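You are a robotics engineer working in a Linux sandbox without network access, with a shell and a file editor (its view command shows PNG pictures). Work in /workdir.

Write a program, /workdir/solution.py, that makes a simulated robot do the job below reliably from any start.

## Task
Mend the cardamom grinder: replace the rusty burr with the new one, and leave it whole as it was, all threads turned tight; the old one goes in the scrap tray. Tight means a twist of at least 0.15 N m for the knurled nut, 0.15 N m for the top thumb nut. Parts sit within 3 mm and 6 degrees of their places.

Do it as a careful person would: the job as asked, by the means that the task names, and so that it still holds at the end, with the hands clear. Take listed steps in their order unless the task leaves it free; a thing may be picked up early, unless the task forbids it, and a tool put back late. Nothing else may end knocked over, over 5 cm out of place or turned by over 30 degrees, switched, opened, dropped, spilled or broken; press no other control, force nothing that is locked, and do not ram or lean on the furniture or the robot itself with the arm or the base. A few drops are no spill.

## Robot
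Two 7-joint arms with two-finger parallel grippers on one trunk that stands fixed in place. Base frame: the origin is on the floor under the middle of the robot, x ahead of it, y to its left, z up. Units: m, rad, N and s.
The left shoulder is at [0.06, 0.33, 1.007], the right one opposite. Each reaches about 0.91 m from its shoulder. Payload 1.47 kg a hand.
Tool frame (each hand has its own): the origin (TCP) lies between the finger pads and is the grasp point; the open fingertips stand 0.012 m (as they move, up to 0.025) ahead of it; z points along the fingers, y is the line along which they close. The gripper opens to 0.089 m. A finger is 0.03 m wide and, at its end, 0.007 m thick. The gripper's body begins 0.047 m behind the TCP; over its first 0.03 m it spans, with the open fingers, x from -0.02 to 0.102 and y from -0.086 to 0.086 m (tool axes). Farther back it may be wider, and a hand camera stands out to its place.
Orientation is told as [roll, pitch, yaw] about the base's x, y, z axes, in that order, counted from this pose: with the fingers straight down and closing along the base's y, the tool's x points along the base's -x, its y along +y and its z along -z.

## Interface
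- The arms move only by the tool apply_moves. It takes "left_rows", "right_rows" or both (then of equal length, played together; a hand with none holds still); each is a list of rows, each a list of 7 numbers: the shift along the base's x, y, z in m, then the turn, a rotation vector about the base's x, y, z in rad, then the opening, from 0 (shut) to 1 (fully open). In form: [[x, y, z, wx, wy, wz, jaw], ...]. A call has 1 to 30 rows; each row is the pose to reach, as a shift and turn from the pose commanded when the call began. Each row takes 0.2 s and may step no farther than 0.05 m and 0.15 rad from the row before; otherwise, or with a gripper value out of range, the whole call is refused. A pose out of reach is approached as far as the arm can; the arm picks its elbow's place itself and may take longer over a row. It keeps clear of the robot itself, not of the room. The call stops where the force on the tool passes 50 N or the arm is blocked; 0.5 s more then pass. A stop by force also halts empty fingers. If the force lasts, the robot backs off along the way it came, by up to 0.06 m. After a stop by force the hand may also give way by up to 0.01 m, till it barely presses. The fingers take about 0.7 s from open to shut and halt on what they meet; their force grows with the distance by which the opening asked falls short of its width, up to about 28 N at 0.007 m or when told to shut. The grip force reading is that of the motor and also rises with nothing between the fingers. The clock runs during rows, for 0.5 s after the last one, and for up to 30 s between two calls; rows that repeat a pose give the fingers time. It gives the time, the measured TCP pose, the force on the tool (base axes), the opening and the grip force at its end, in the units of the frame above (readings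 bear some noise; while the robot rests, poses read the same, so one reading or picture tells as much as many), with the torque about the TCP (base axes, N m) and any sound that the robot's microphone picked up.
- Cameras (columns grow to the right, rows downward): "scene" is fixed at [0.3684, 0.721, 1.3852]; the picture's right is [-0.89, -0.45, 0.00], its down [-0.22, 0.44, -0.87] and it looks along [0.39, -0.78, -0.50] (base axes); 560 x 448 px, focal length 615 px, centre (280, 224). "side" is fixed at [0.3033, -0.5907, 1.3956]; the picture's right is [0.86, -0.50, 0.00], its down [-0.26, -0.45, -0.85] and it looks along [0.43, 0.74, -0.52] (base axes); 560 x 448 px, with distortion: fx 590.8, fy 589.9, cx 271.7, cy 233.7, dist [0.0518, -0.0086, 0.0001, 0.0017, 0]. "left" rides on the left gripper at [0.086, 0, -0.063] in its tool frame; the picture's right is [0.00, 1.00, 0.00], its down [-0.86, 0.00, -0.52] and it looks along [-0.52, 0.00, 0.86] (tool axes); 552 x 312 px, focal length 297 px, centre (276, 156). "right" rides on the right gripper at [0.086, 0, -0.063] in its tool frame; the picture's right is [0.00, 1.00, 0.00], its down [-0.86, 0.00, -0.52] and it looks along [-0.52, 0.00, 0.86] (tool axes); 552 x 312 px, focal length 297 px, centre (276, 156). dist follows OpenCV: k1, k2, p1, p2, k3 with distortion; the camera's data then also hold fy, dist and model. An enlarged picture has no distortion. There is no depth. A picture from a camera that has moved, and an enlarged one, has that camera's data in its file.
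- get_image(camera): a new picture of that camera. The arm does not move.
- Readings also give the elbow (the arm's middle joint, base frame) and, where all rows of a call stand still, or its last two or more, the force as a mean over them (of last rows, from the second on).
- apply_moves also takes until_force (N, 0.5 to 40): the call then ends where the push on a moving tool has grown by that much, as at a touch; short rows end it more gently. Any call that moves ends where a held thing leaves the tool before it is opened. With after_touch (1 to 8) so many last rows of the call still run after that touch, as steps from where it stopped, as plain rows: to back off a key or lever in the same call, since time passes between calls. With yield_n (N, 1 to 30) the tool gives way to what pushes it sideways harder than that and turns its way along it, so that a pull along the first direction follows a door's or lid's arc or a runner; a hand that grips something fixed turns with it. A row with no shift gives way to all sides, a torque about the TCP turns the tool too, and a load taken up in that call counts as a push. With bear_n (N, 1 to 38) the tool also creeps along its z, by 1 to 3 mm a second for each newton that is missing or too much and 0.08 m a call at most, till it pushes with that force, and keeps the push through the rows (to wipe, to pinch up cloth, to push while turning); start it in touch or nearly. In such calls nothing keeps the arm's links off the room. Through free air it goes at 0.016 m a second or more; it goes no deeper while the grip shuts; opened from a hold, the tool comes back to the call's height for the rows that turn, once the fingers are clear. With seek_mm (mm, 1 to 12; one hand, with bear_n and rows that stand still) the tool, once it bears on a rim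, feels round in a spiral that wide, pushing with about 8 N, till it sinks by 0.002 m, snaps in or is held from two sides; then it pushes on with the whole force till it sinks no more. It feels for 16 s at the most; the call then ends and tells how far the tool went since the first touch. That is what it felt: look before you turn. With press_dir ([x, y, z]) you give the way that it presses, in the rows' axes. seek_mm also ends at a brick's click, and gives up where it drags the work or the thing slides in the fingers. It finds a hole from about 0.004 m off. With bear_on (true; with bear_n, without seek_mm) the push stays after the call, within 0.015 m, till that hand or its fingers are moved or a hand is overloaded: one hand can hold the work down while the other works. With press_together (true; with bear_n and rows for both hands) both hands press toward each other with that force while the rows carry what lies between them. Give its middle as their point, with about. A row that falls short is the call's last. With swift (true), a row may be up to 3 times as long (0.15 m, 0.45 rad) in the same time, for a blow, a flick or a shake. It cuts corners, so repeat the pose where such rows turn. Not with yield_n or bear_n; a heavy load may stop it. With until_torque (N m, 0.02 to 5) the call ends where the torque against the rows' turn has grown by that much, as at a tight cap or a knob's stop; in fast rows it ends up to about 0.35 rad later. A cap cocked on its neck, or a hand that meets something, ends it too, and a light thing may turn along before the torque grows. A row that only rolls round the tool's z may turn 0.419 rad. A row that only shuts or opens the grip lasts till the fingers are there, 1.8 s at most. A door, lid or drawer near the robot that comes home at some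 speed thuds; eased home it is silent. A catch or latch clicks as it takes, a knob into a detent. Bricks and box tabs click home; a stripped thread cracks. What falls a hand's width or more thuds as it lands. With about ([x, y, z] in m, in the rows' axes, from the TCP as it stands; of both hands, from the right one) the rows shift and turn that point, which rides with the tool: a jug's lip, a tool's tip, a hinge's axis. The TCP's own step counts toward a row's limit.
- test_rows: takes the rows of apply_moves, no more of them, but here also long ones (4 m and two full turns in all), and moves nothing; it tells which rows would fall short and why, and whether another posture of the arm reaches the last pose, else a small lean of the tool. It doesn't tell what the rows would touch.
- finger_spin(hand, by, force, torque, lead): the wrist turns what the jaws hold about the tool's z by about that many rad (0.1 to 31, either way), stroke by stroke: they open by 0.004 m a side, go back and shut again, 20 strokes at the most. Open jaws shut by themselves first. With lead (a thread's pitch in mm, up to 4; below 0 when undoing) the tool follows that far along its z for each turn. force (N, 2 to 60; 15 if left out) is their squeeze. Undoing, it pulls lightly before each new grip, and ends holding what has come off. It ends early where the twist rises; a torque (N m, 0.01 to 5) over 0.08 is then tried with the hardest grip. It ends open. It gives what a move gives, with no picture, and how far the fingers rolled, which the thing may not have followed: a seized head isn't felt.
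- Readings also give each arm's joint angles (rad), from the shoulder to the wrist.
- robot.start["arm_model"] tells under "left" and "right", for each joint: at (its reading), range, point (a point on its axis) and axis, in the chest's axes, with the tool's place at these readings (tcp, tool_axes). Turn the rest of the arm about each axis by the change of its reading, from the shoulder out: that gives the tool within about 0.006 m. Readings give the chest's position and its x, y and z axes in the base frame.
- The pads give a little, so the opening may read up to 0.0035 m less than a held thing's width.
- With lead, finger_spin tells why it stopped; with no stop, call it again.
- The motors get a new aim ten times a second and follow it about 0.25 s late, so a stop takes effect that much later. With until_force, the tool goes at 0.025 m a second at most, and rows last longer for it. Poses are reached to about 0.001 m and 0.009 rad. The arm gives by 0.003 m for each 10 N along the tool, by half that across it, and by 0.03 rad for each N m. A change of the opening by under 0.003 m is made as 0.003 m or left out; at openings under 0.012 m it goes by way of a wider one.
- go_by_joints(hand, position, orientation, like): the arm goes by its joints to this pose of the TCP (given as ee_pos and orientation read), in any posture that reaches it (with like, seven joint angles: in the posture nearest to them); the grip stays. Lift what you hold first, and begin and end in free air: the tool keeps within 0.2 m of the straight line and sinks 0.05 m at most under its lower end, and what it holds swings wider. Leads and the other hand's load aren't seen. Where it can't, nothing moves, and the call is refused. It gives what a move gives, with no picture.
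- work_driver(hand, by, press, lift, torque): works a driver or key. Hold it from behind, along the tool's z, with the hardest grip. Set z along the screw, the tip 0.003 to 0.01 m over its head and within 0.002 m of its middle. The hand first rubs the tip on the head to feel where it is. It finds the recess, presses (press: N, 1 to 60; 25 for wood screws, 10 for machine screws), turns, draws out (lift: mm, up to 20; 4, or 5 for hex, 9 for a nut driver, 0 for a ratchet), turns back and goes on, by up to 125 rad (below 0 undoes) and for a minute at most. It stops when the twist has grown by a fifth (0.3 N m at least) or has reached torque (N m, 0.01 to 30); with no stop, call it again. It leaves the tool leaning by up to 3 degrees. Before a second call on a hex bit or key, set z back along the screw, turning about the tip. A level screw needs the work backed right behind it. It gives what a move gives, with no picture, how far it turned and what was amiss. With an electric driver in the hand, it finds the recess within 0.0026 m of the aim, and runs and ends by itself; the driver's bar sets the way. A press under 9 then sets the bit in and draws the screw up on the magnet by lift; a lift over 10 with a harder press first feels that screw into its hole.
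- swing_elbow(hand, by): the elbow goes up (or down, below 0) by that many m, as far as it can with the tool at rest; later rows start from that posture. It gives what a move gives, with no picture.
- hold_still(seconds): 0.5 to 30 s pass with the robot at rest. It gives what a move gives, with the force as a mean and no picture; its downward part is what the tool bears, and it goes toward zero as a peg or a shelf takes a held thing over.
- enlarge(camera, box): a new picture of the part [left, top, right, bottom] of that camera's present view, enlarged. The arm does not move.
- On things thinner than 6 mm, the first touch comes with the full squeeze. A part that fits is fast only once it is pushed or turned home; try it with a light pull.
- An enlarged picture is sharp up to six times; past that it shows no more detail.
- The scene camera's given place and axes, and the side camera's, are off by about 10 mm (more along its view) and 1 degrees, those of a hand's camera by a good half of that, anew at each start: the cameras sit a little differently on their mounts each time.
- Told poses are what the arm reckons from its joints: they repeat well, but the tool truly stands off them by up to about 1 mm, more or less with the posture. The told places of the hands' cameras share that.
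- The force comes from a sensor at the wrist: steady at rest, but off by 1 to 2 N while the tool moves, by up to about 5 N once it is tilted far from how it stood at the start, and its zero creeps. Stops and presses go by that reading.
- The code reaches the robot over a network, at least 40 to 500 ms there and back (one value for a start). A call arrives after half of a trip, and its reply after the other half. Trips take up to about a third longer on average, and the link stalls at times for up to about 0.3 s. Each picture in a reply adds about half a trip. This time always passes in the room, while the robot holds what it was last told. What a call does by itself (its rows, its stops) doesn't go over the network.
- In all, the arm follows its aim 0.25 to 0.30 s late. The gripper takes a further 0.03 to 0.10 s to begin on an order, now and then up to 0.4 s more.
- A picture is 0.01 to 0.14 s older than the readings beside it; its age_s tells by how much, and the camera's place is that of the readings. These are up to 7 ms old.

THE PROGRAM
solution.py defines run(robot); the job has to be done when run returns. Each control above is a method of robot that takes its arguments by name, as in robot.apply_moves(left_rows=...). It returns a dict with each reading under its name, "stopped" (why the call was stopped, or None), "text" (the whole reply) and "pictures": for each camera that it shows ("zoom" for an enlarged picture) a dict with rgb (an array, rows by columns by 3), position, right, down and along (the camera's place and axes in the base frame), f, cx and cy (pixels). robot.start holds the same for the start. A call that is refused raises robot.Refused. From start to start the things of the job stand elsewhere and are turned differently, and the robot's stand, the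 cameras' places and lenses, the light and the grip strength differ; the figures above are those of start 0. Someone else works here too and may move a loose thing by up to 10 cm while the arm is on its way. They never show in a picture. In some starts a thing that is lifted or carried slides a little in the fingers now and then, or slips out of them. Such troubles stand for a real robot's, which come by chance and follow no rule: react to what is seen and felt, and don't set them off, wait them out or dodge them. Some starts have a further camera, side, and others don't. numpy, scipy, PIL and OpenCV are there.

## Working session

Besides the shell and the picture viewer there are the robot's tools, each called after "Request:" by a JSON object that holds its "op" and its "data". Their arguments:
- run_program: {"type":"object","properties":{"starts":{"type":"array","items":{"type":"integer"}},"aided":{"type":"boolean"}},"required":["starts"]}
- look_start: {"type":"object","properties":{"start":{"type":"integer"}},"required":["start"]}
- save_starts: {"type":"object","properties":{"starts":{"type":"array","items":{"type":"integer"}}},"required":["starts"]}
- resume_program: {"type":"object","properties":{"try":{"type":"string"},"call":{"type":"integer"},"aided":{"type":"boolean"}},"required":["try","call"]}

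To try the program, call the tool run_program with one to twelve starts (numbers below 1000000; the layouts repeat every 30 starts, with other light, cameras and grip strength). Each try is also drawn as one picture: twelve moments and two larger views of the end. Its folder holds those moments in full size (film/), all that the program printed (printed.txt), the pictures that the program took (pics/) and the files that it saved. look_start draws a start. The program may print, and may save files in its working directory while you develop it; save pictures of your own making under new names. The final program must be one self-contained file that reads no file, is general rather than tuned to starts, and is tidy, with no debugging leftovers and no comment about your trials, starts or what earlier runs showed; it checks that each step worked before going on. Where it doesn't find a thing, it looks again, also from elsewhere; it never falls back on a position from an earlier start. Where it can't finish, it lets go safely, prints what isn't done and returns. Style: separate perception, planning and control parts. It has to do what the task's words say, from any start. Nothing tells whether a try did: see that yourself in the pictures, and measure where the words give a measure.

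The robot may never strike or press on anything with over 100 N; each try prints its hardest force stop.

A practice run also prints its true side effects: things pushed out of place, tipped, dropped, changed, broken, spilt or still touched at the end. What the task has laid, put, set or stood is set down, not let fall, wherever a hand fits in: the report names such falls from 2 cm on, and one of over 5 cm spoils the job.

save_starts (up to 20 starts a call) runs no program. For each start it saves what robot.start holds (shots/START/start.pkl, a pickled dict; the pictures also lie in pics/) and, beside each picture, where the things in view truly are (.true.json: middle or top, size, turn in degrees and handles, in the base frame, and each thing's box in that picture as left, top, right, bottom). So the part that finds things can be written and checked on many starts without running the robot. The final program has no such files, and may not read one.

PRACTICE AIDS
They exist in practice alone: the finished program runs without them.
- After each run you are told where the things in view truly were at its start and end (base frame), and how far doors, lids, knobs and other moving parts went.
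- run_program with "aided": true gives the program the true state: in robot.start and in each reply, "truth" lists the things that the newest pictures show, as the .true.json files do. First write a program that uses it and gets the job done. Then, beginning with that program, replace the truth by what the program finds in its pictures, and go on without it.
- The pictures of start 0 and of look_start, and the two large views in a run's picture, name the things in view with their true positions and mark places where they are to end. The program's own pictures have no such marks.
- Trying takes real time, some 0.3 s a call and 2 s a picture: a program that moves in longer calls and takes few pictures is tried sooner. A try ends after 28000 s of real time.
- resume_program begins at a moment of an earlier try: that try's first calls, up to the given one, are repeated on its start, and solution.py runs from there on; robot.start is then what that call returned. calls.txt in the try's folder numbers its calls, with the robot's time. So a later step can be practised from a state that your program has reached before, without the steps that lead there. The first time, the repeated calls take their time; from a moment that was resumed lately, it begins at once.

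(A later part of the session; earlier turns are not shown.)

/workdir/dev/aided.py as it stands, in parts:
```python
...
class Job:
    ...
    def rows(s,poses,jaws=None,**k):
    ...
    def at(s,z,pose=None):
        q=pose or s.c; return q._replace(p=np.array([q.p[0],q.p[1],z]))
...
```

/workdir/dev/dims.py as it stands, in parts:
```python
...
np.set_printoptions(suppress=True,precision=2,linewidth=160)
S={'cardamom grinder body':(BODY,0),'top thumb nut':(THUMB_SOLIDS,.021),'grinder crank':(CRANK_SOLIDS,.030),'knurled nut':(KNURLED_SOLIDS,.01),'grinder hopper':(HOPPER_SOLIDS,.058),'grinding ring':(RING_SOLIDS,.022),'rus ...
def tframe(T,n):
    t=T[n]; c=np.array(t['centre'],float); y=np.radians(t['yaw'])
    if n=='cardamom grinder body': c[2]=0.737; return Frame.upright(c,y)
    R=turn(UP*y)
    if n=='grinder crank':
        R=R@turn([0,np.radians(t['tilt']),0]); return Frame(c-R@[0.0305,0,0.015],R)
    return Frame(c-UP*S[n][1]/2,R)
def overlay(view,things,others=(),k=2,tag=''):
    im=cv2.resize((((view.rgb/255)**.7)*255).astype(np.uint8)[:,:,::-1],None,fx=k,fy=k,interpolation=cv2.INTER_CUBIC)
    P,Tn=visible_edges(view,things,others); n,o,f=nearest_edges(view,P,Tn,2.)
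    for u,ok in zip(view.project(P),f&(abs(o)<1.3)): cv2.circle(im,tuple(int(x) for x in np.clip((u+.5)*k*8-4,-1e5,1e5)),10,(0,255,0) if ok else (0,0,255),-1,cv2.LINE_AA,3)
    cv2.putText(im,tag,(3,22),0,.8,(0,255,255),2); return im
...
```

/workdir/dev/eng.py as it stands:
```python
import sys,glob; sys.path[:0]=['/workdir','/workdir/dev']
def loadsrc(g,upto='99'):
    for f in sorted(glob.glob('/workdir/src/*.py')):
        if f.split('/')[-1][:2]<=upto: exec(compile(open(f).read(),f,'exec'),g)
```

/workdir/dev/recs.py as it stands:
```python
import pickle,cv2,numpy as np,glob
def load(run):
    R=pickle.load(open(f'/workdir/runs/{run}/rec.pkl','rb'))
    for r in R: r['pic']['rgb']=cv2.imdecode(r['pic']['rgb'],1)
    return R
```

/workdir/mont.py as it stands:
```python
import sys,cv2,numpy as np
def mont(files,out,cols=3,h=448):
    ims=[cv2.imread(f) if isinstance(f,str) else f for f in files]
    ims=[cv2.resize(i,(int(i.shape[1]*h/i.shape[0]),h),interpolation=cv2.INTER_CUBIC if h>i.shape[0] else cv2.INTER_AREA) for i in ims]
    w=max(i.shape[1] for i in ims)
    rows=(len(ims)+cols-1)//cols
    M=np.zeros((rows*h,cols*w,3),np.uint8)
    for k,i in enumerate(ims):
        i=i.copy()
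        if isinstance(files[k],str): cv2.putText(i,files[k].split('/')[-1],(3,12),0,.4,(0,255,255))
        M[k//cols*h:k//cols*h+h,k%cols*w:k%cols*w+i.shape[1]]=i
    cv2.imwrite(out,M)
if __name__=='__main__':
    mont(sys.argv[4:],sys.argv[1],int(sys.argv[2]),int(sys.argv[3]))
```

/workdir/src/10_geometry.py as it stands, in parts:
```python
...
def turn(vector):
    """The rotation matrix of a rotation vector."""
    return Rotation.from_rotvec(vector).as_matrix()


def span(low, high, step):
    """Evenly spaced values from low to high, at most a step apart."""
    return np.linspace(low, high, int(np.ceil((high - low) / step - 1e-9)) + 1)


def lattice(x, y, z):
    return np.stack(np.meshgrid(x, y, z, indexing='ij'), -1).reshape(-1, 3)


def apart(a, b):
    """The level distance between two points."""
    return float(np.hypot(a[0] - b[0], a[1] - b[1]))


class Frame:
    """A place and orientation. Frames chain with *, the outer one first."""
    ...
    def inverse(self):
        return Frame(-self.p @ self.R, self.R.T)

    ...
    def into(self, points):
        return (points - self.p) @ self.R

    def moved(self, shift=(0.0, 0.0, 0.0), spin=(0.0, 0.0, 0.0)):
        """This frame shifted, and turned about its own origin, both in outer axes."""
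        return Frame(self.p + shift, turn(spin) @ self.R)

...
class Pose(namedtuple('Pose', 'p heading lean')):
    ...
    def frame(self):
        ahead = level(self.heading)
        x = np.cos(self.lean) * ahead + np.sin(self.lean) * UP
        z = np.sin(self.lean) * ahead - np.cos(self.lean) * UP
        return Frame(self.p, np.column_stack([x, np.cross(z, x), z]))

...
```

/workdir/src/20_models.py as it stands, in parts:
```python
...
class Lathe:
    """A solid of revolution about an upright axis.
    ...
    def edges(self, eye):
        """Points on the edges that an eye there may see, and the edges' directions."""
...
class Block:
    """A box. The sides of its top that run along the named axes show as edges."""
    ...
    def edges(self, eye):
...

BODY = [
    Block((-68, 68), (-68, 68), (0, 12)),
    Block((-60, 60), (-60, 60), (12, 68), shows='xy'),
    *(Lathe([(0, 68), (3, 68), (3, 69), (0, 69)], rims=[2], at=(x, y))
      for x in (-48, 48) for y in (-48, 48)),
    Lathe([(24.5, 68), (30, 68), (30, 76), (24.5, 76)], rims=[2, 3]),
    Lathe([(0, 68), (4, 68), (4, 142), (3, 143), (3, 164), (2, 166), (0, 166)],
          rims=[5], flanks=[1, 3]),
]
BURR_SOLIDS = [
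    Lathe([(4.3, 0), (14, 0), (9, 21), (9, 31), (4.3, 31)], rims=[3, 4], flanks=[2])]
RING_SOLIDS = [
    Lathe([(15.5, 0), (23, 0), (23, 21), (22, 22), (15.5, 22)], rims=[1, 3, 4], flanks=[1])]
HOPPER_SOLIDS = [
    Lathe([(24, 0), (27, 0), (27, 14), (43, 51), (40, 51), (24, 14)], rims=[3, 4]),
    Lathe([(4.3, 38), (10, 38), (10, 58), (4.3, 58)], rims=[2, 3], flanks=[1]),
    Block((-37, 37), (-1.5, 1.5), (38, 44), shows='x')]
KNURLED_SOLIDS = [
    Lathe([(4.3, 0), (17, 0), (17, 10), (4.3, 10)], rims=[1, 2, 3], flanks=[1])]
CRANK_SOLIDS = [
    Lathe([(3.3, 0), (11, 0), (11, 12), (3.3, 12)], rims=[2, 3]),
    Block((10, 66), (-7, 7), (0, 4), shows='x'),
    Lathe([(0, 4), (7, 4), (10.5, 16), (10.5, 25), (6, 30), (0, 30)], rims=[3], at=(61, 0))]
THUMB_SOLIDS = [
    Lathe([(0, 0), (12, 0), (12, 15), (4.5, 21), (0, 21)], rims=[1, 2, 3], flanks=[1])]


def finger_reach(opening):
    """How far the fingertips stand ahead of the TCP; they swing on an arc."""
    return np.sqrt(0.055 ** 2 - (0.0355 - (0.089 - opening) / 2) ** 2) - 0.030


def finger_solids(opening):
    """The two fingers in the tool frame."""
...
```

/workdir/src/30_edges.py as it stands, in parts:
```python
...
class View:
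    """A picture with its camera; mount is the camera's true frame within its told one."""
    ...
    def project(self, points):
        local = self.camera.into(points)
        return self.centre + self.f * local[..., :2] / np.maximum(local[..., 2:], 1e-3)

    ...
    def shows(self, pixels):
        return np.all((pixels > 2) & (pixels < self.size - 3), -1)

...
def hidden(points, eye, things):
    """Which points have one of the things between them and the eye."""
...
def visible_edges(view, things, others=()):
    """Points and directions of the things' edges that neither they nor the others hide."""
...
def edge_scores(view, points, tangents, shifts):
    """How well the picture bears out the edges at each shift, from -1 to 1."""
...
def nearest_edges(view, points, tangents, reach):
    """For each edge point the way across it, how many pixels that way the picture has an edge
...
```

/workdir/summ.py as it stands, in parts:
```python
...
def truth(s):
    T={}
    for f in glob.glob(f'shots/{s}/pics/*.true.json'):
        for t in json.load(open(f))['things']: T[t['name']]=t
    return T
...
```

View /workdir/m.png

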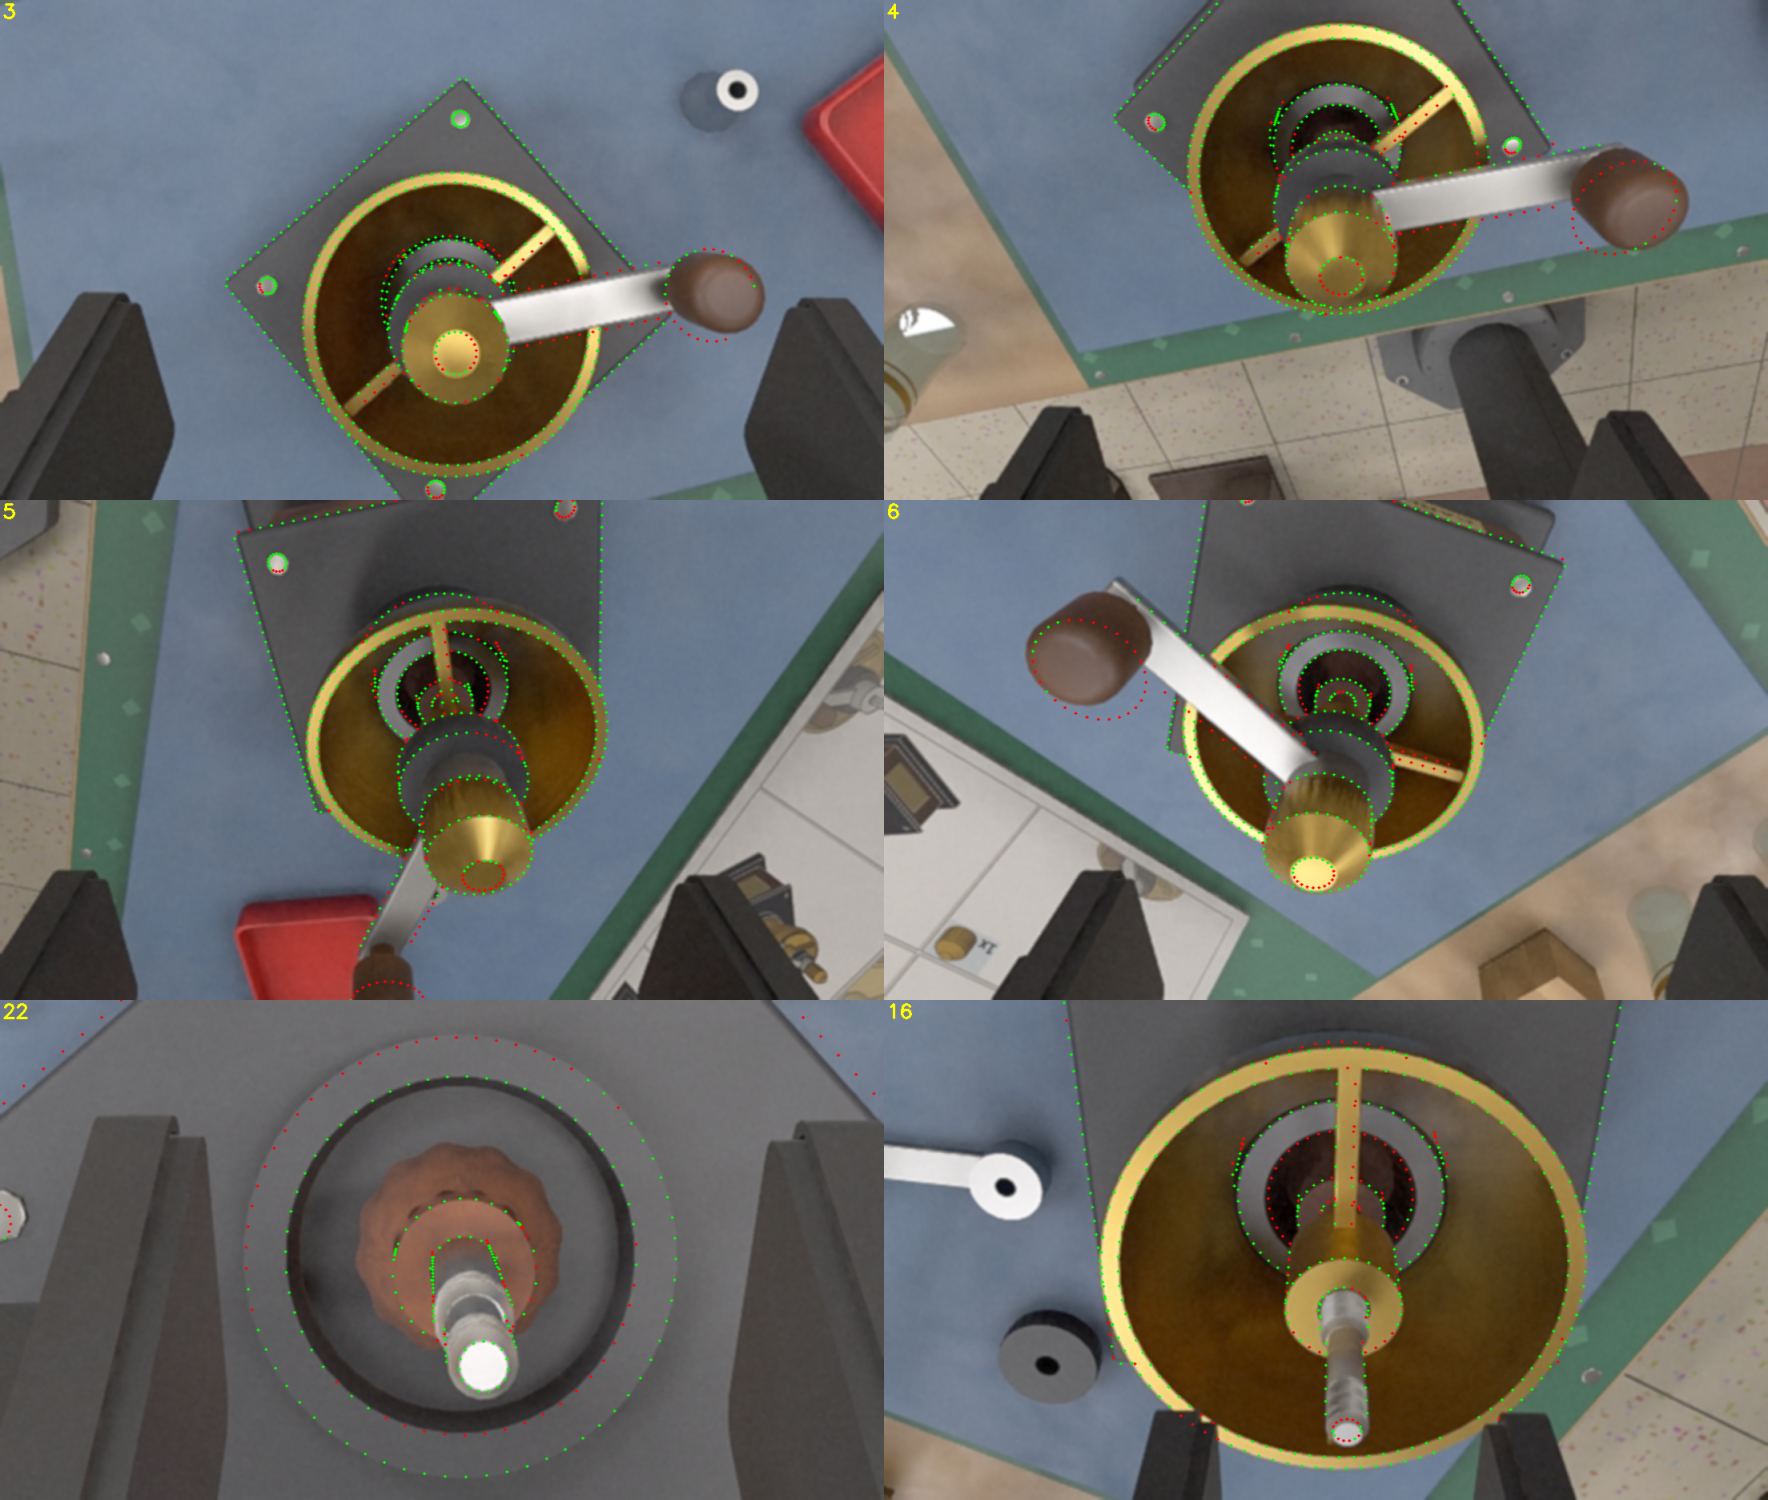

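```bash
cd /workdir/dev && cat > ba.py <<'E'
from dims import *
RUNS=sys.argv[1].split(',')
BODYN='cardamom grinder body'
# parameters: (label, getter/setter)
PAR=[]
def add(label,solids,f): PAR.append((label,solids,f))
def prof(s,i,j):
    def f(d): s.profile[i,j]+=d; return s.profile[i,j]
    return f
for n,(sol,h) in S.items():
    if n=='new burr': continue
    for k,s in enumerate(sol):
        if isinstance(s,Lathe):
            if sol is BODY and s.at.any(): continue
            for i in sorted({*s.rims,*s.flanks,*[j+1 for j in s.flanks]}):
                add(f'{n[-7:]}.{k}.r{i}',sol,prof(s,i,0))
                if i in s.rims: add(f'{n[-7:]}.{k}.z{i}',sol,prof(s,i,1))
            if s.at.any():
                def f(d,s=s): s.at[0]+=d; return s.at[0]
                add(f'{n[-7:]}.{k}.at',sol,f)
        elif s.shows:
            def f(d,s=s):
                s.low[1]-=d; s.high[1]+=d
                if 'y' in s.shows: s.low[0]-=d; s.high[0]+=d
                return s.high[1]
            add(f'{n[-7:]}.{k}.half',sol,f)
            def f(d,s=s): s.high[2]+=d; return s.high[2]
            add(f'{n[-7:]}.{k}.top',sol,f)
riv=[s for s in BODY if isinstance(s,Lathe) and s.at.any()]
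def f(d):
    for s in riv: s.at[:2]+=d*np.sign(s.at[:2])
    return abs(s.at[0])
add('rivet.at',BODY,f)
for j in (0,1):
    def f(d,j=j):
        for s in riv: s.profile[2,j]+=d
        return s.profile[2,j]
    add('rivet.'+'rz'[j],BODY,f)
def alledges(th,eye):
    E=[e for s in th.solids for e in s.edges(th.frame.into(eye))]
    return th.frame.out(np.vstack([e[0] for e in E])),np.vstack([e[1] for e in E])@th.frame.R.T
def pullof(view,P,n):
    l=view.camera.into(P); p=np.column_stack([n,-(n*l[:,:2]).sum(1)/l[:,2]]); return p*view.f/l[:,2:]@view.camera.R.T
D=[]; M={}
for run in RUNS:
    R=[r for r in load(run) if not r['tag'].startswith(('survey','lost','search'))]; ds=[]
    for r in R:
        if r['tag']!='cal': continue
        v=View(r['pic'],Frame()); fing=Thing(finger_solids(r['w']),Frame(r['p'],r['R'])); b=tframe(r['T'],BODYN)
        rel=[(S[n][0],b.inverse()*tframe(r['T'],n)) for n in S if apart(tframe(r['T'],n).p,b.p)<0.01]
        P,Tn=visible_edges(v,[Thing(s,b*x) for s,x in rel],[fing]); sh=lattice(span(-.012,.012,.0008),span(-.012,.012,.0008),span(-.010,.010,.002))
        ds.append(-sh[edge_scores(v,P,Tn,sh).argmax()]@v.camera.R)
    M[run]=np.append(np.mean(ds,0),[0,0,0]); print(run,np.array(ds)*1000)
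    for r in R:
        if run=='010_start0' and r['T']['grinder crank']['centre'][2]<0.7: break
        D.append(dict(run=run,r=r,x={n:np.zeros(6) for n in S if r['T'][n]['tilt']<9},j=np.zeros(3)))
NP=len(PAR); NG=NP+6*len(RUNS); tot=np.zeros(NP)
def state(d):
    m=M[d['run']]; v=d.get('v') or View(d['r']['pic'],Frame()); v.camera=(v.told*Frame(m[:3],turn(m[3:]))).moved(d['j'])
    r=d['r']; th={n:Thing(S[n][0],tframe(r['T'],n).moved(x[:3],x[3:])) for n,x in d['x'].items()}
    return v,th,Thing(finger_solids(r['w']),Frame(r['p'],r['R']))
for it,reach in enumerate([9,7,5,4,3,2.5,2,2]):
    H=np.zeros((NG,NG)); g=np.zeros(NG); back=[]; res=[]
    for d in D:
        v,th,fing=state(d); eye=v.camera.p; rows=[]; nl=3+6*len(th); prior=[.0003]*3
        for k,(n,t) in enumerate(th.items()):
            held=n==d['r']['held']; prior+=[.0004,.0004,.0005 if held or n=='grinder crank' else .0002,*[.015 if held or n=='grinder crank' else .002]*2,.006]
            P,Tn=alledges(t,eye); ok=v.shows(v.project(P))
            if ok.sum()<10: continue
            ok[ok]=~hidden(P[ok],eye,[*th.values(),fing])
            if ok.sum()<10: continue
            nn,o,fd=nearest_edges(v,P[ok],Tn[ok],reach); pl=pullof(v,P[ok],nn); J=np.zeros((ok.sum(),NG+nl))
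            for i,(lab,sol,f) in enumerate(PAR):
                if sol is t.solids:
                    f(1e-7); P2=alledges(t,eye)[0]; f(-1e-7)
                    if len(P2)==len(P): J[:,i]=((P2-P)[ok]*pl).sum(1)/1e-7
            c=NP+6*RUNS.index(d['run']); J[:,c:c+3]=-pl@v.told.R; J[:,c+3:c+6]=-np.cross(P[ok]-eye,pl)@v.told.R
            J[:,NG:NG+3]=-pl; J[:,NG+3+6*k:NG+6+6*k]=pl; J[:,NG+6+6*k:NG+9+6*k]=np.cross(P[ok]-t.frame.p,pl)
            rows.append((J,o,fd/(1+(o/(.4*reach))**2)*.3)); res+=list(o[fd])
        if not rows: continue
        J,o,w=[np.concatenate(x) for x in zip(*rows)]; A=(J.T*w)@J; b=(J.T*w)@o; K=1/np.array(prior)**2
        A[NG:,NG:]+=np.diag(K); b[NG:]-=K*np.concatenate([d['j'],*d['x'].values()]); Ai=np.linalg.inv(A[NG:,NG:])
        H+=A[:NG,:NG]-A[:NG,NG:]@Ai@A[NG:,:NG]; g+=b[:NG]-A[:NG,NG:]@Ai@b[NG:]; back.append((d,Ai,b[NG:],A[NG:,:NG]))
    K=np.r_[[1/.002**2]*NP,np.tile([1/.01**2]*3+[1/.02**2]*3,len(RUNS))]
    s=np.linalg.solve(H+np.diag(K),g-K*np.r_[tot,np.concatenate([M[r] for r in RUNS])])
    if it<1: s[:NP]*=0
    for (lab,sol,f),x in zip(PAR,s): f(x)
    tot+=s[:NP]
    for i,r in enumerate(RUNS): M[r]=M[r]+s[NP+6*i:NP+6*i+6]
    for d,Ai,b,B in back:
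        l=Ai@(b-B@s); d['j']+=l[:3]
        for k,n in enumerate(d['x']): d['x'][n]+=l[3+6*k:9+6*k]
    print(it,len(res),np.median(np.abs(res)),flush=True)
sg=np.sqrt(np.diag(np.linalg.inv(H+np.diag(K))))
print('; '.join(f'{lab} {f(0)*1000:.2f}({x*1000:.2f})' for (lab,sol,f),x in zip(PAR,sg)))
for r in RUNS: print(r,M[r][:3]*1000,np.degrees(M[r][3:]),'jit',np.std([d['j'] for d in D if d['run']==r],0)*1000)
pickle.dump(M,open('mounts.pkl','wb'))
ims=[]
for d in [d for d in D if d['run']==RUNS[0]]:
    v,th,fing=state(d); ims.append(overlay(v,list(th.values()),[fing],tag=d['r']['tag']))
for i,im in enumerate(ims): cv2.imwrite(f'/tmp/o{i}.png',im)
E
time python3 ba.py 010_start12,010_start0,009_start1,009_start5,009_start23; cd ..; python3 mont.py m.png 3 370 /tmp/o{1,3,5,7,13,15,16,17,19,23,36,41}.png
```

```text
010_start12 [[-3.29  0.69  5.96]
 [-3.87  1.6   5.63]
 [-2.68  0.8   5.17]
 [-2.31  2.74  6.34]]
010_start0 [[-0.34 -2.91 10.4 ]
 [-0.47  0.64 12.09]
 [-1.37 -0.56 11.37]
 [ 0.17 -1.3  10.9 ]]
009_start1 [[ 0.87  1.32 -8.2 ]
 [ 0.46  2.23 -5.67]
 [ 1.95  1.32 -6.23]
 [ 2.25  2.88 -5.27]]
009_start5 [[ -6.25   5.18 -10.68]
 [ -4.78   5.91  -8.12]
 [ -6.42   4.86  -8.76]
 [ -5.15   4.01  -6.9 ]]
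009_start23 [[ 1.1   3.45  3.62]
 [ 1.17  3.7   4.57]
 [-0.71  2.33  3.75]
 [ 1.35  0.79  2.82]]
0 39897 2.2353185744831032
1 40046 0.9422025030559931
2 39133 0.3594522719510932
3 39458 0.27340710800491114
4 38802 0.24450933822066617
5 38811 0.22746015900377434
6 38274 0.21701329342189996
7 38216 0.21282418218890792
er body.1.half 59.61(0.06); er body.1.top 67.14(0.22); er body.6.r2 30.62(0.04); er body.6.z2 77.74(0.26); er body.6.r3 24.50(2.00); er body.6.z3 78.26(0.24); er body.7.r1 4.08(0.08); er body.7.r2 3.94(0.04); er body.7.r3 2.70(0.05); er body.7.r4 3.10(0.04); er body.7.r5 2.02(0.02); er body.7.z5 165.83(0.18); umb nut.0.r1 12.23(0.04); umb nut.0.z1 0.58(0.17); umb nut.0.r2 11.96(0.02); umb nut.0.z2 14.92(0.15); umb nut.0.r3 5.01(0.02); umb nut.0.z3 21.02(0.15); r crank.0.r2 11.06(0.02); r crank.0.z2 11.59(0.17); r crank.0.r3 3.25(0.03); r crank.0.z3 11.58(0.18); r crank.1.half 5.62(0.02); r crank.1.top 3.16(0.19); r crank.2.r3 10.50(2.00); r crank.2.z3 25.21(0.24); r crank.2.at 61.16(0.13); led nut.0.r1 17.28(0.03); led nut.0.z1 0.38(0.17); led nut.0.r2 17.01(0.02); led nut.0.z2 9.59(0.15); led nut.0.r3 4.28(0.03); led nut.0.z3 9.63(0.16);  hopper.0.r3 42.90(0.04);  hopper.0.z3 49.81(0.15);  hopper.0.r4 39.74(0.04);  hopper.0.z4 49.80(0.15);  hopper.1.r1 9.88(0.05);  hopper.1.r2 10.02(0.02);  hopper.1.z2 57.66(0.16);  hopper.1.r3 4.46(0.03);  hopper.1.z3 57.67(0.16);  hopper.2.half 1.90(0.02);  hopper.2.top 45.59(0.17); ng ring.0.r1 22.68(0.12); ng ring.0.z1 -0.21(1.13); ng ring.0.r2 21.92(0.58); ng ring.0.r3 21.91(0.03); ng ring.0.z3 22.00(0.21); ng ring.0.r4 16.22(0.02); ng ring.0.z4 22.15(0.21); ty burr.0.r2 8.23(0.16); ty burr.0.r3 9.01(0.02); ty burr.0.z3 31.52(0.19); ty burr.0.r4 4.28(0.03); ty burr.0.z4 31.56(0.20); rivet.at 47.75(0.05); rivet.r 3.51(0.02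); rivet.z 69.16(0.23)
010_start12 [-4.49  2.3   6.18] [ 0.32  0.3  -0.61] jit [0.31 0.29 0.15]
010_start0 [-0.75 -1.29 16.13] [-0.06 -0.02 -0.02] jit [0.16 0.14 0.14]
009_start1 [ 1.75  1.61 -5.44] [-0.17 -0.18 -0.45] jit [0.16 0.23 0.16]
009_start5 [-4.51  4.64 -7.03] [-0.07 -0.23  0.3 ] jit [0.19 0.18 0.14]
009_start23 [-0.43  2.19  5.74] [-0.02  0.36  0.35] jit [0.24 0.21 0.18]
real	0m44.993s
user	1m20.044s
sys	0m0.826s
```

View /workdir/m.png

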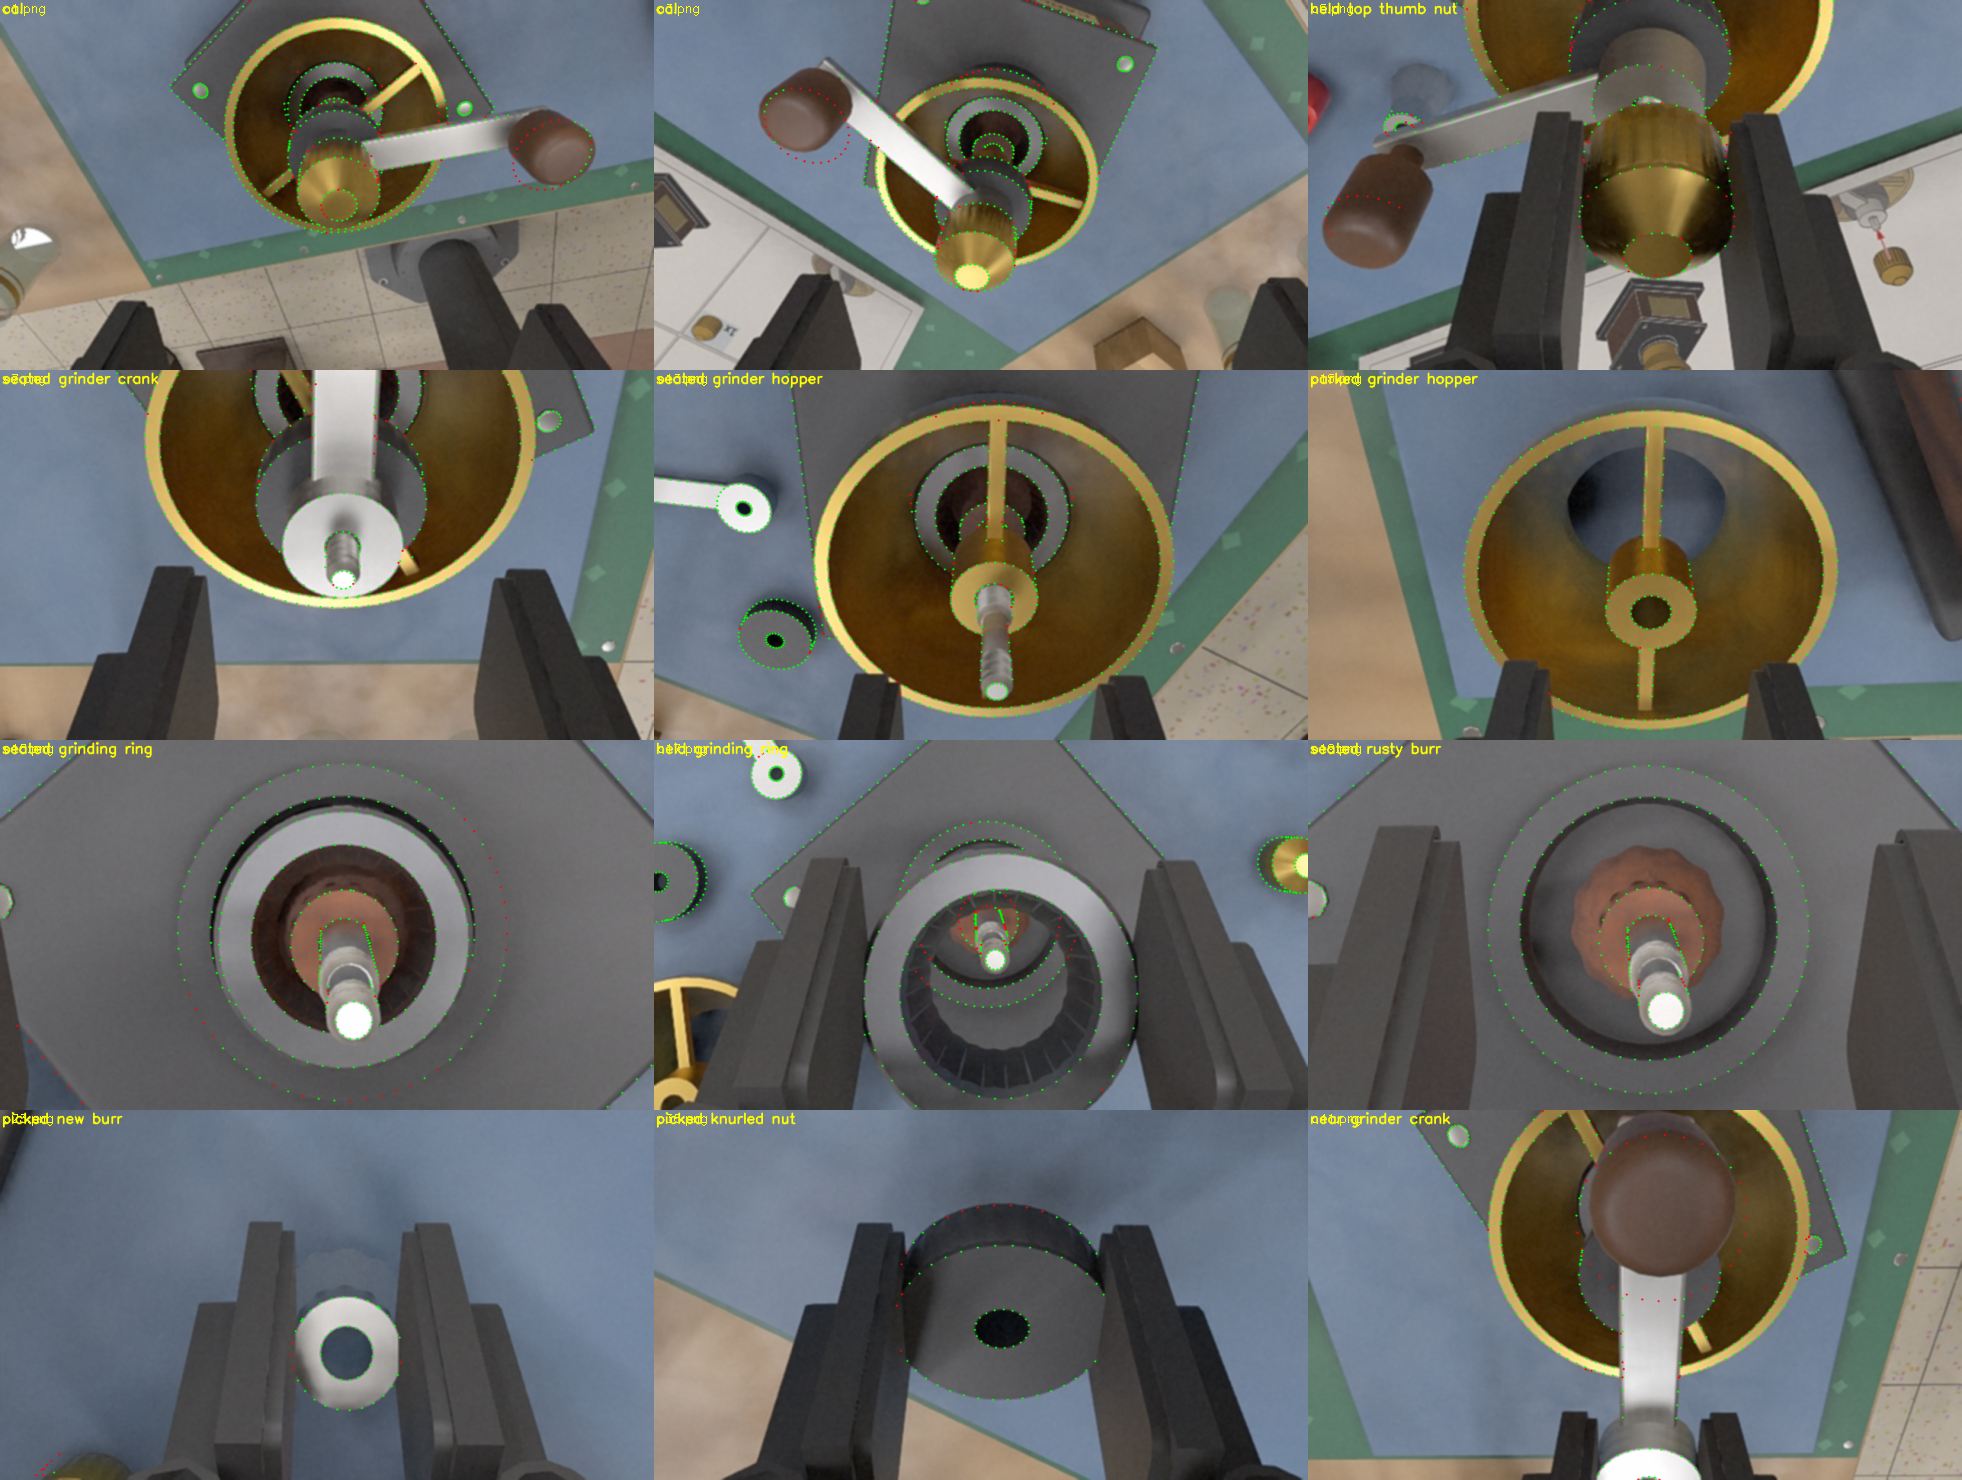

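```bash
cd /workdir/dev
python3 - <<'E'
import re
p='/workdir/src/20_models.py'; s=open(p).read()
a=s.index('BODY = ['); b=s.index('def finger_reach')
s=s[:a]+'''BODY = [
    Block((-68, 68), (-68, 68), (0, 12)),
    Block((-59.6, 59.6), (-59.6, 59.6), (12, 67.3), shows='xy'),
    *(Lathe([(0, 68), (3.5, 68), (3.5, 69.2), (0, 69.2)], rims=[2], at=(x, y))
      for x in (-47.8, 47.8) for y in (-47.8, 47.8)),
    Lathe([(24.6, 68), (30.6, 68), (30.6, 78), (24.6, 78)], rims=[2, 3]),
    Lathe([(0, 68), (4, 68), (4, 142), (2.8, 143), (3, 164), (2, 166), (0, 166)],
          rims=[5], flanks=[1, 3])]
BURR_SOLIDS = [
    Lathe([(4.3, 0), (14, 0), (9, 21), (9, 31.6), (4.3, 31.6)], rims=[3, 4], flanks=[2])]
RING_SOLIDS = [
    Lathe([(16, 0), (22.7, 0), (22.7, 21), (21.9, 22), (16.2, 22)], rims=[1, 3, 4], flanks=[1])]
HOPPER_SOLIDS = [
    Lathe([(24, 0), (27, 0), (27, 14), (42.9, 50), (39.8, 50), (24, 14)], rims=[3, 4]),
    Lathe([(4.5, 38), (10, 38), (10, 57.8), (4.5, 57.8)], rims=[2, 3], flanks=[1]),
    Block((-37, 37), (-1.9, 1.9), (38, 45.7), shows='x')]
KNURLED_SOLIDS = [
    Lathe([(4.3, 0), (17.1, 0), (17, 9.8), (4.3, 9.8)], rims=[1, 2, 3], flanks=[1])]
CRANK_SOLIDS = [
    Lathe([(3.25, 0), (11, 0), (11, 11.8), (3.25, 11.8)], rims=[2, 3]),
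    Block((10, 68), (-5.6, 5.6), (0, 3.4), shows='x'),
    Lathe([(0, 3), (4, 3), (4, 8), (9.1, 11), (9.1, 27), (6, 30), (0, 30)], flanks=[3], at=(62, 0))]
THUMB_SOLIDS = [
    Lathe([(0, 0), (12.1, 0), (12, 15), (5, 21), (0, 21)], rims=[1, 2, 3], flanks=[1])]


'''+s[b:]
open(p,'w').write(s)
E
python3 ba.py 010_start12,010_start0,009_start1,009_start5,009_start23 | tail -7 | cut -c1-1500
python3 - <<'E'
import sys; sys.path[:0]=['/workdir/dev']
from eng import *; loadsrc(globals(),'30'); from recs import load; from summ import truth
np.set_printoptions(suppress=True,precision=2,linewidth=160)
for run in '010_start12,010_start0,009_start1,009_start5,009_start23'.split(','):
    R=[r for r in load(run) if r['p'][2]>0.9 and not r['tag'].startswith('survey')]
    A=np.vstack([np.hstack([r['R'],np.eye(3)]) for r in R]); b=np.concatenate([np.array(r['pic']['position'])-r['p'] for r in R])
    x=np.linalg.lstsq(A,b,rcond=None)[0]; print(run,x*1000,np.std(A@x-b)*1000,np.mean([np.array(r['pic']['along'])@r['R'] for r in R],0)*1000)
import os; os.chdir('/workdir')
for s in range(30):
    T=truth(s); b=T['cardamom grinder body']; d=np.array(b['centre'][:2])-[.06,.33]; n=np.array(T['new burr']['centre'][:2])
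    print(s,round(np.hypot(*d),3),round(np.degrees(np.arctan2(d[1],d[0]))),b['yaw'],'burr',round(np.hypot(*(n-[.06,.33])),3),round(np.hypot(*(n-b['centre'][:2])),3),end=' | ')
E
grep -h -i "LOST\|FELL" /workdir/runs/*/log.txt /workdir/runs/*/printed.txt | cut -c1-330; grep -h -i "left the\|leaves\|slip" /workdir/runs/*/calls.txt | head -3 | cut -c1-300
```

```text
7 38576 0.20971633636799686
er body.1.half 59.74(0.07); er body.1.top 66.82(0.23); er body.6.r2 30.78(0.04); er body.6.z2 76.77(0.29); er body.6.r3 24.76(0.04); er body.6.z3 76.42(0.38); er body.7.r1 4.15(0.08); er body.7.r2 3.95(0.04); er body.7.r3 2.71(0.05); er body.7.r4 3.11(0.04); er body.7.r5 2.02(0.02); er body.7.z5 165.74(0.18); umb nut.0.r1 12.26(0.04); umb nut.0.z1 0.64(0.17); umb nut.0.r2 11.97(0.02); umb nut.0.z2 14.95(0.15); umb nut.0.r3 5.01(0.02); umb nut.0.z3 21.05(0.15); r crank.0.r2 11.07(0.02); r crank.0.z2 11.57(0.17); r crank.0.r3 3.25(0.03); r crank.0.z3 11.56(0.18); r crank.1.half 5.57(0.02); r crank.1.top 3.12(0.19); r crank.2.r3 8.81(0.07); r crank.2.r4 8.85(0.07); r crank.2.at 63.07(0.11); led nut.0.r1 17.33(0.03); led nut.0.z1 0.46(0.17); led nut.0.r2 17.03(0.02); led nut.0.z2 9.59(0.15); led nut.0.r3 4.28(0.03); led nut.0.z3 9.65(0.16);  hopper.0.r3 42.94(0.04);  hopper.0.z3 49.79(0.16);  hopper.0.r4 39.78(0.04);  hopper.0.z4 49.77(0.16);  hopper.1.r1 9.89(0.05);  hopper.1.r2 10.03(0.02);  hopper.1.z2 57.65(0.16);  hopper.1.r3 4.47(0.03);  hopper.1.z3 57.66(0.16);  hopper.2.half 1.90(0.02);  hopper.2.top 45.57(0.17); ng ring.0.r1 22.60(0.07); ng ring.0.z1 -0.47(0.95); ng ring.0.r2 21.95(0.33); ng ring.0.r3 21.94(0.03); ng ring.0.z3 21.94(0.21); ng ring.0.r4 16.24(0.02); ng ring.0.z4 22.10(0.21); ty burr.0.r2 8.33(0.15); ty burr.0.r3 9.03(0.02); ty burr.0.z3 31.50(0.19); ty burr.0.r4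 4.29(0.03); ty burr.0.z4 31.53(0.20); rivet.at 47.85(0.06); rivet.r 3.52(0.02); rivet.z 68.87(
010_start12 [-4.48  2.33  6.04] [ 0.33  0.29 -0.6 ] jit [0.31 0.29 0.15]
010_start0 [-0.77 -1.22 15.99] [-0.03 -0.01 -0.02] jit [0.16 0.14 0.13]
009_start1 [ 1.83  1.58 -5.59] [-0.18 -0.2  -0.42] jit [0.16 0.23 0.16]
009_start5 [-4.52  4.61 -7.21] [-0.07 -0.23  0.29] jit [0.19 0.18 0.14]
009_start23 [-0.41  2.12  5.63] [-0.02  0.36  0.37] jit [0.23 0.22 0.19]
010_start12 [ 86.25   0.   -63.37  -0.26  -0.95  -1.08] 0.22611852178740074 [-516.47   -0.34  856.32]
010_start0 [ 86.15  -0.08 -63.01   0.64  -0.39  -0.53] 0.3302919270183588 [-517.69    0.06  855.59]
009_start1 [ 86.23   0.11 -63.75  -0.02  -0.93  -1.35] 0.26579459110573905 [-517.33    1.12  855.8 ]
009_start5 [ 86.14  -0.06 -62.96   0.58   0.39  -0.45] 0.378056897340266 [-517.16   -0.76  855.89]
009_start23 [ 86.16  -0.2  -62.92   0.38   0.9   -0.64] 0.3107237179262755 [-516.92   -0.4   856.02]
0 0.696 -16 -128.0 burr 0.703 0.259 | 1 0.647 -21 -60.0 burr 0.776 0.13 | 2 0.65 -19 -129.0 burr 0.735 0.148 | 3 0.643 -12 -70.0 burr 0.571 0.199 | 4 0.653 -17 -106.0 burr 0.765 0.124 | 5 0.694 -19 -75.0 burr 0.624 0.178 | 6 0.64 -11 -58.0 burr 0.602 0.15 | 7 0.59 -15 -79.0 burr 0.623 0.197 | 8 0.662 -17 -56.0 burr 0.732 0.287 | 9 0.659 -11 -95.0 burr 0.574 0.147 | 10 0.662 -20 -45.0 burr 0.713 0.287 | 11 0.644 -6 -90.0 burr 0.65 0.152 | 12 0.651 -14 -62.0 burr 0.75 0.155 | 13 0.652 -23 -49.0 burr 0.687 0.199 | 14 0.628 -17 -68.0 burr 0.624 0.176 | 15 0.626 -16 -98.0 burr 0.669 0.158 | 16 0.674 -19 -108.0 burr 0.723 0.159 | 17 0.639 -8 -74.0 burr 0.669 0.274 | 18 0.653 -7 -133.0 burr 0.76 0.186 | 19 0.62 -16 -92.0 burr 0.628 0.127 | 20 0.641 -24 -48.0 burr 0.725 0.247 | 21 0.639 -24 -105.0 burr 0.696 0.129 | 22 0.655 -22 -105.0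 burr 0.745 0.165 | 23 0.596 -20 -76.0 burr 0.643 0.137 | 24 0.604 -21 -67.0 burr 0.656 0.143 | 25 0.632 -25 -70.0 burr 0.679 0.207 | 26 0.589 -20 -108.0 burr 0.596 0.129 | 27 0.603 -23 -90.0 burr 0.736 0.138 | 28 0.596 -20 -105.0 burr 0.736 0.157 | 29 0.642 -15 -117.0 burr 0.663 0.181 | LOST     t=446.4 p=[0.5835 0.2786 0.7828] e=[-20.5   4.6  -0.6] q7=0.033 F=[-0.4  0.7  0.2] Mz=-0.02 w=0.0 top thumb nut [0.611, 0.276, 0.747] y-170.0 t0 rel [27.6 -0.  35.9] B[0.728, 0.136]-128.0 
fell     t=451.8 p=[0.5708 0.2786 1.1502] e=[-19.2   4.6   0.2] q7=0.136 F=[ 0.2  0.1 -0.1] Mz=-0.03 w=0.0888 top thumb nut [0.611, 0.276, 0.747] y-170.0 t0 rel [-173.2    1.7  366.3] B[0.728, 0.136]-128.0 
FELL {'name': 'top thumb nut', 'centre': [0.611, 0.276, 0.747], 'size': [0.024, 0.024, 0.021], 'yaw': -170.0, 'tilt': 0, 'foot_top_z': [0.737, 0.758]}
LOST     t=459.5 p=[0.5909 0.28   0.7831] e=[-20.1   4.   -0.3] q7=0.035 F=[-0.3  0.3  0.1] Mz=-0.02 w=0.0 top thumb nut [0.619, 0.279, 0.747] y155.0 t0 rel [27.9 -1.5 36.2] B[0.728, 0.136]-128.0 
fell     t=464.7 p=[0.5705 0.2801 1.15  ] e=[-19.5   4.1   0. ] q7=0.143 F=[0.1 0.  0.4] Mz=-0.03 w=0.0888 top thumb nut [0.619, 0.279, 0.747] y155.0 t0 rel [-167.5    1.5  369.8] B[0.728, 0.136]-128.0 
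FELL {'name': 'top thumb nut', 'centre': [0.619, 0.279, 0.747], 'size': [0.024, 0.024, 0.021], 'yaw': 155.0, 'tilt': 0, 'foot_top_z': [0.737, 0.758]}
LOST     t=472.5 p=[0.5996 0.2834 0.7827] e=[-19.4   4.4  -0.7] q7=0.028 F=[-0.1  0.6  0. ] Mz=-0.02 w=0.0 top thumb nut [0.627, 0.281, 0.747] y144.0 t0 rel [27.4  0.1 35.8] B[0.728, 0.136]-128.0 
fell     t=477.7 p=[0.5701 0.2837 1.1501] e=[-19.9   4.7   0.1] q7=0.131 F=[0.4 0.1 0. ] Mz=-0.03 w=0.0888 top thumb nut [0.627, 0.281, 0.747] y144.0 t0 rel [-160.     1.7  374.4] B[0.728, 0.136]-128.0 
FELL {'name': 'top thumb nut', 'centre': [0.627, 0.281, 0.747], 'size': [0.024, 0.024, 0.021], 'yaw': 144.0, 'tilt': 0, 'foot_top_z': [0.737, 0.758]}
LOST     t=88.7 p=[0.7144 0.2638 0.9376] e=[ 0.2  0.3 -0.8] q7=0.147 F=[ 0.   0.  -0.1] Mz=0.0 w=0.0 top thumb nut [0.703, 0.4, 0.744] y13.0 t95 rel [  -1.5 -136.7  193.6] B[0.62, 0.125]-76.0 ['heard: thud', 'stopped in row 20 (left hand): the held thing left the tool; the comma']
fell     t=94.5 p=[0.5896 0.2639 1.149 ] e=[-0.4  0.4 -1. ] q7=0.218 F=[-0.1  0.1  0.1] Mz=0.0 w=0.0889 top thumb nut [0.703, 0.408, 0.737] y-9.0 t87 rel [-114.8 -142.7  412.1] B[0.62, 0.125]-76.0 
FELL {'name': 'top thumb nut', 'centre': [0.703, 0.408, 0.737], 'size': [0.024, 0.024, 0.021], 'yaw': -9.0, 'tilt': 87, 'foot_top_z': [0.72, 0.753]}
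```

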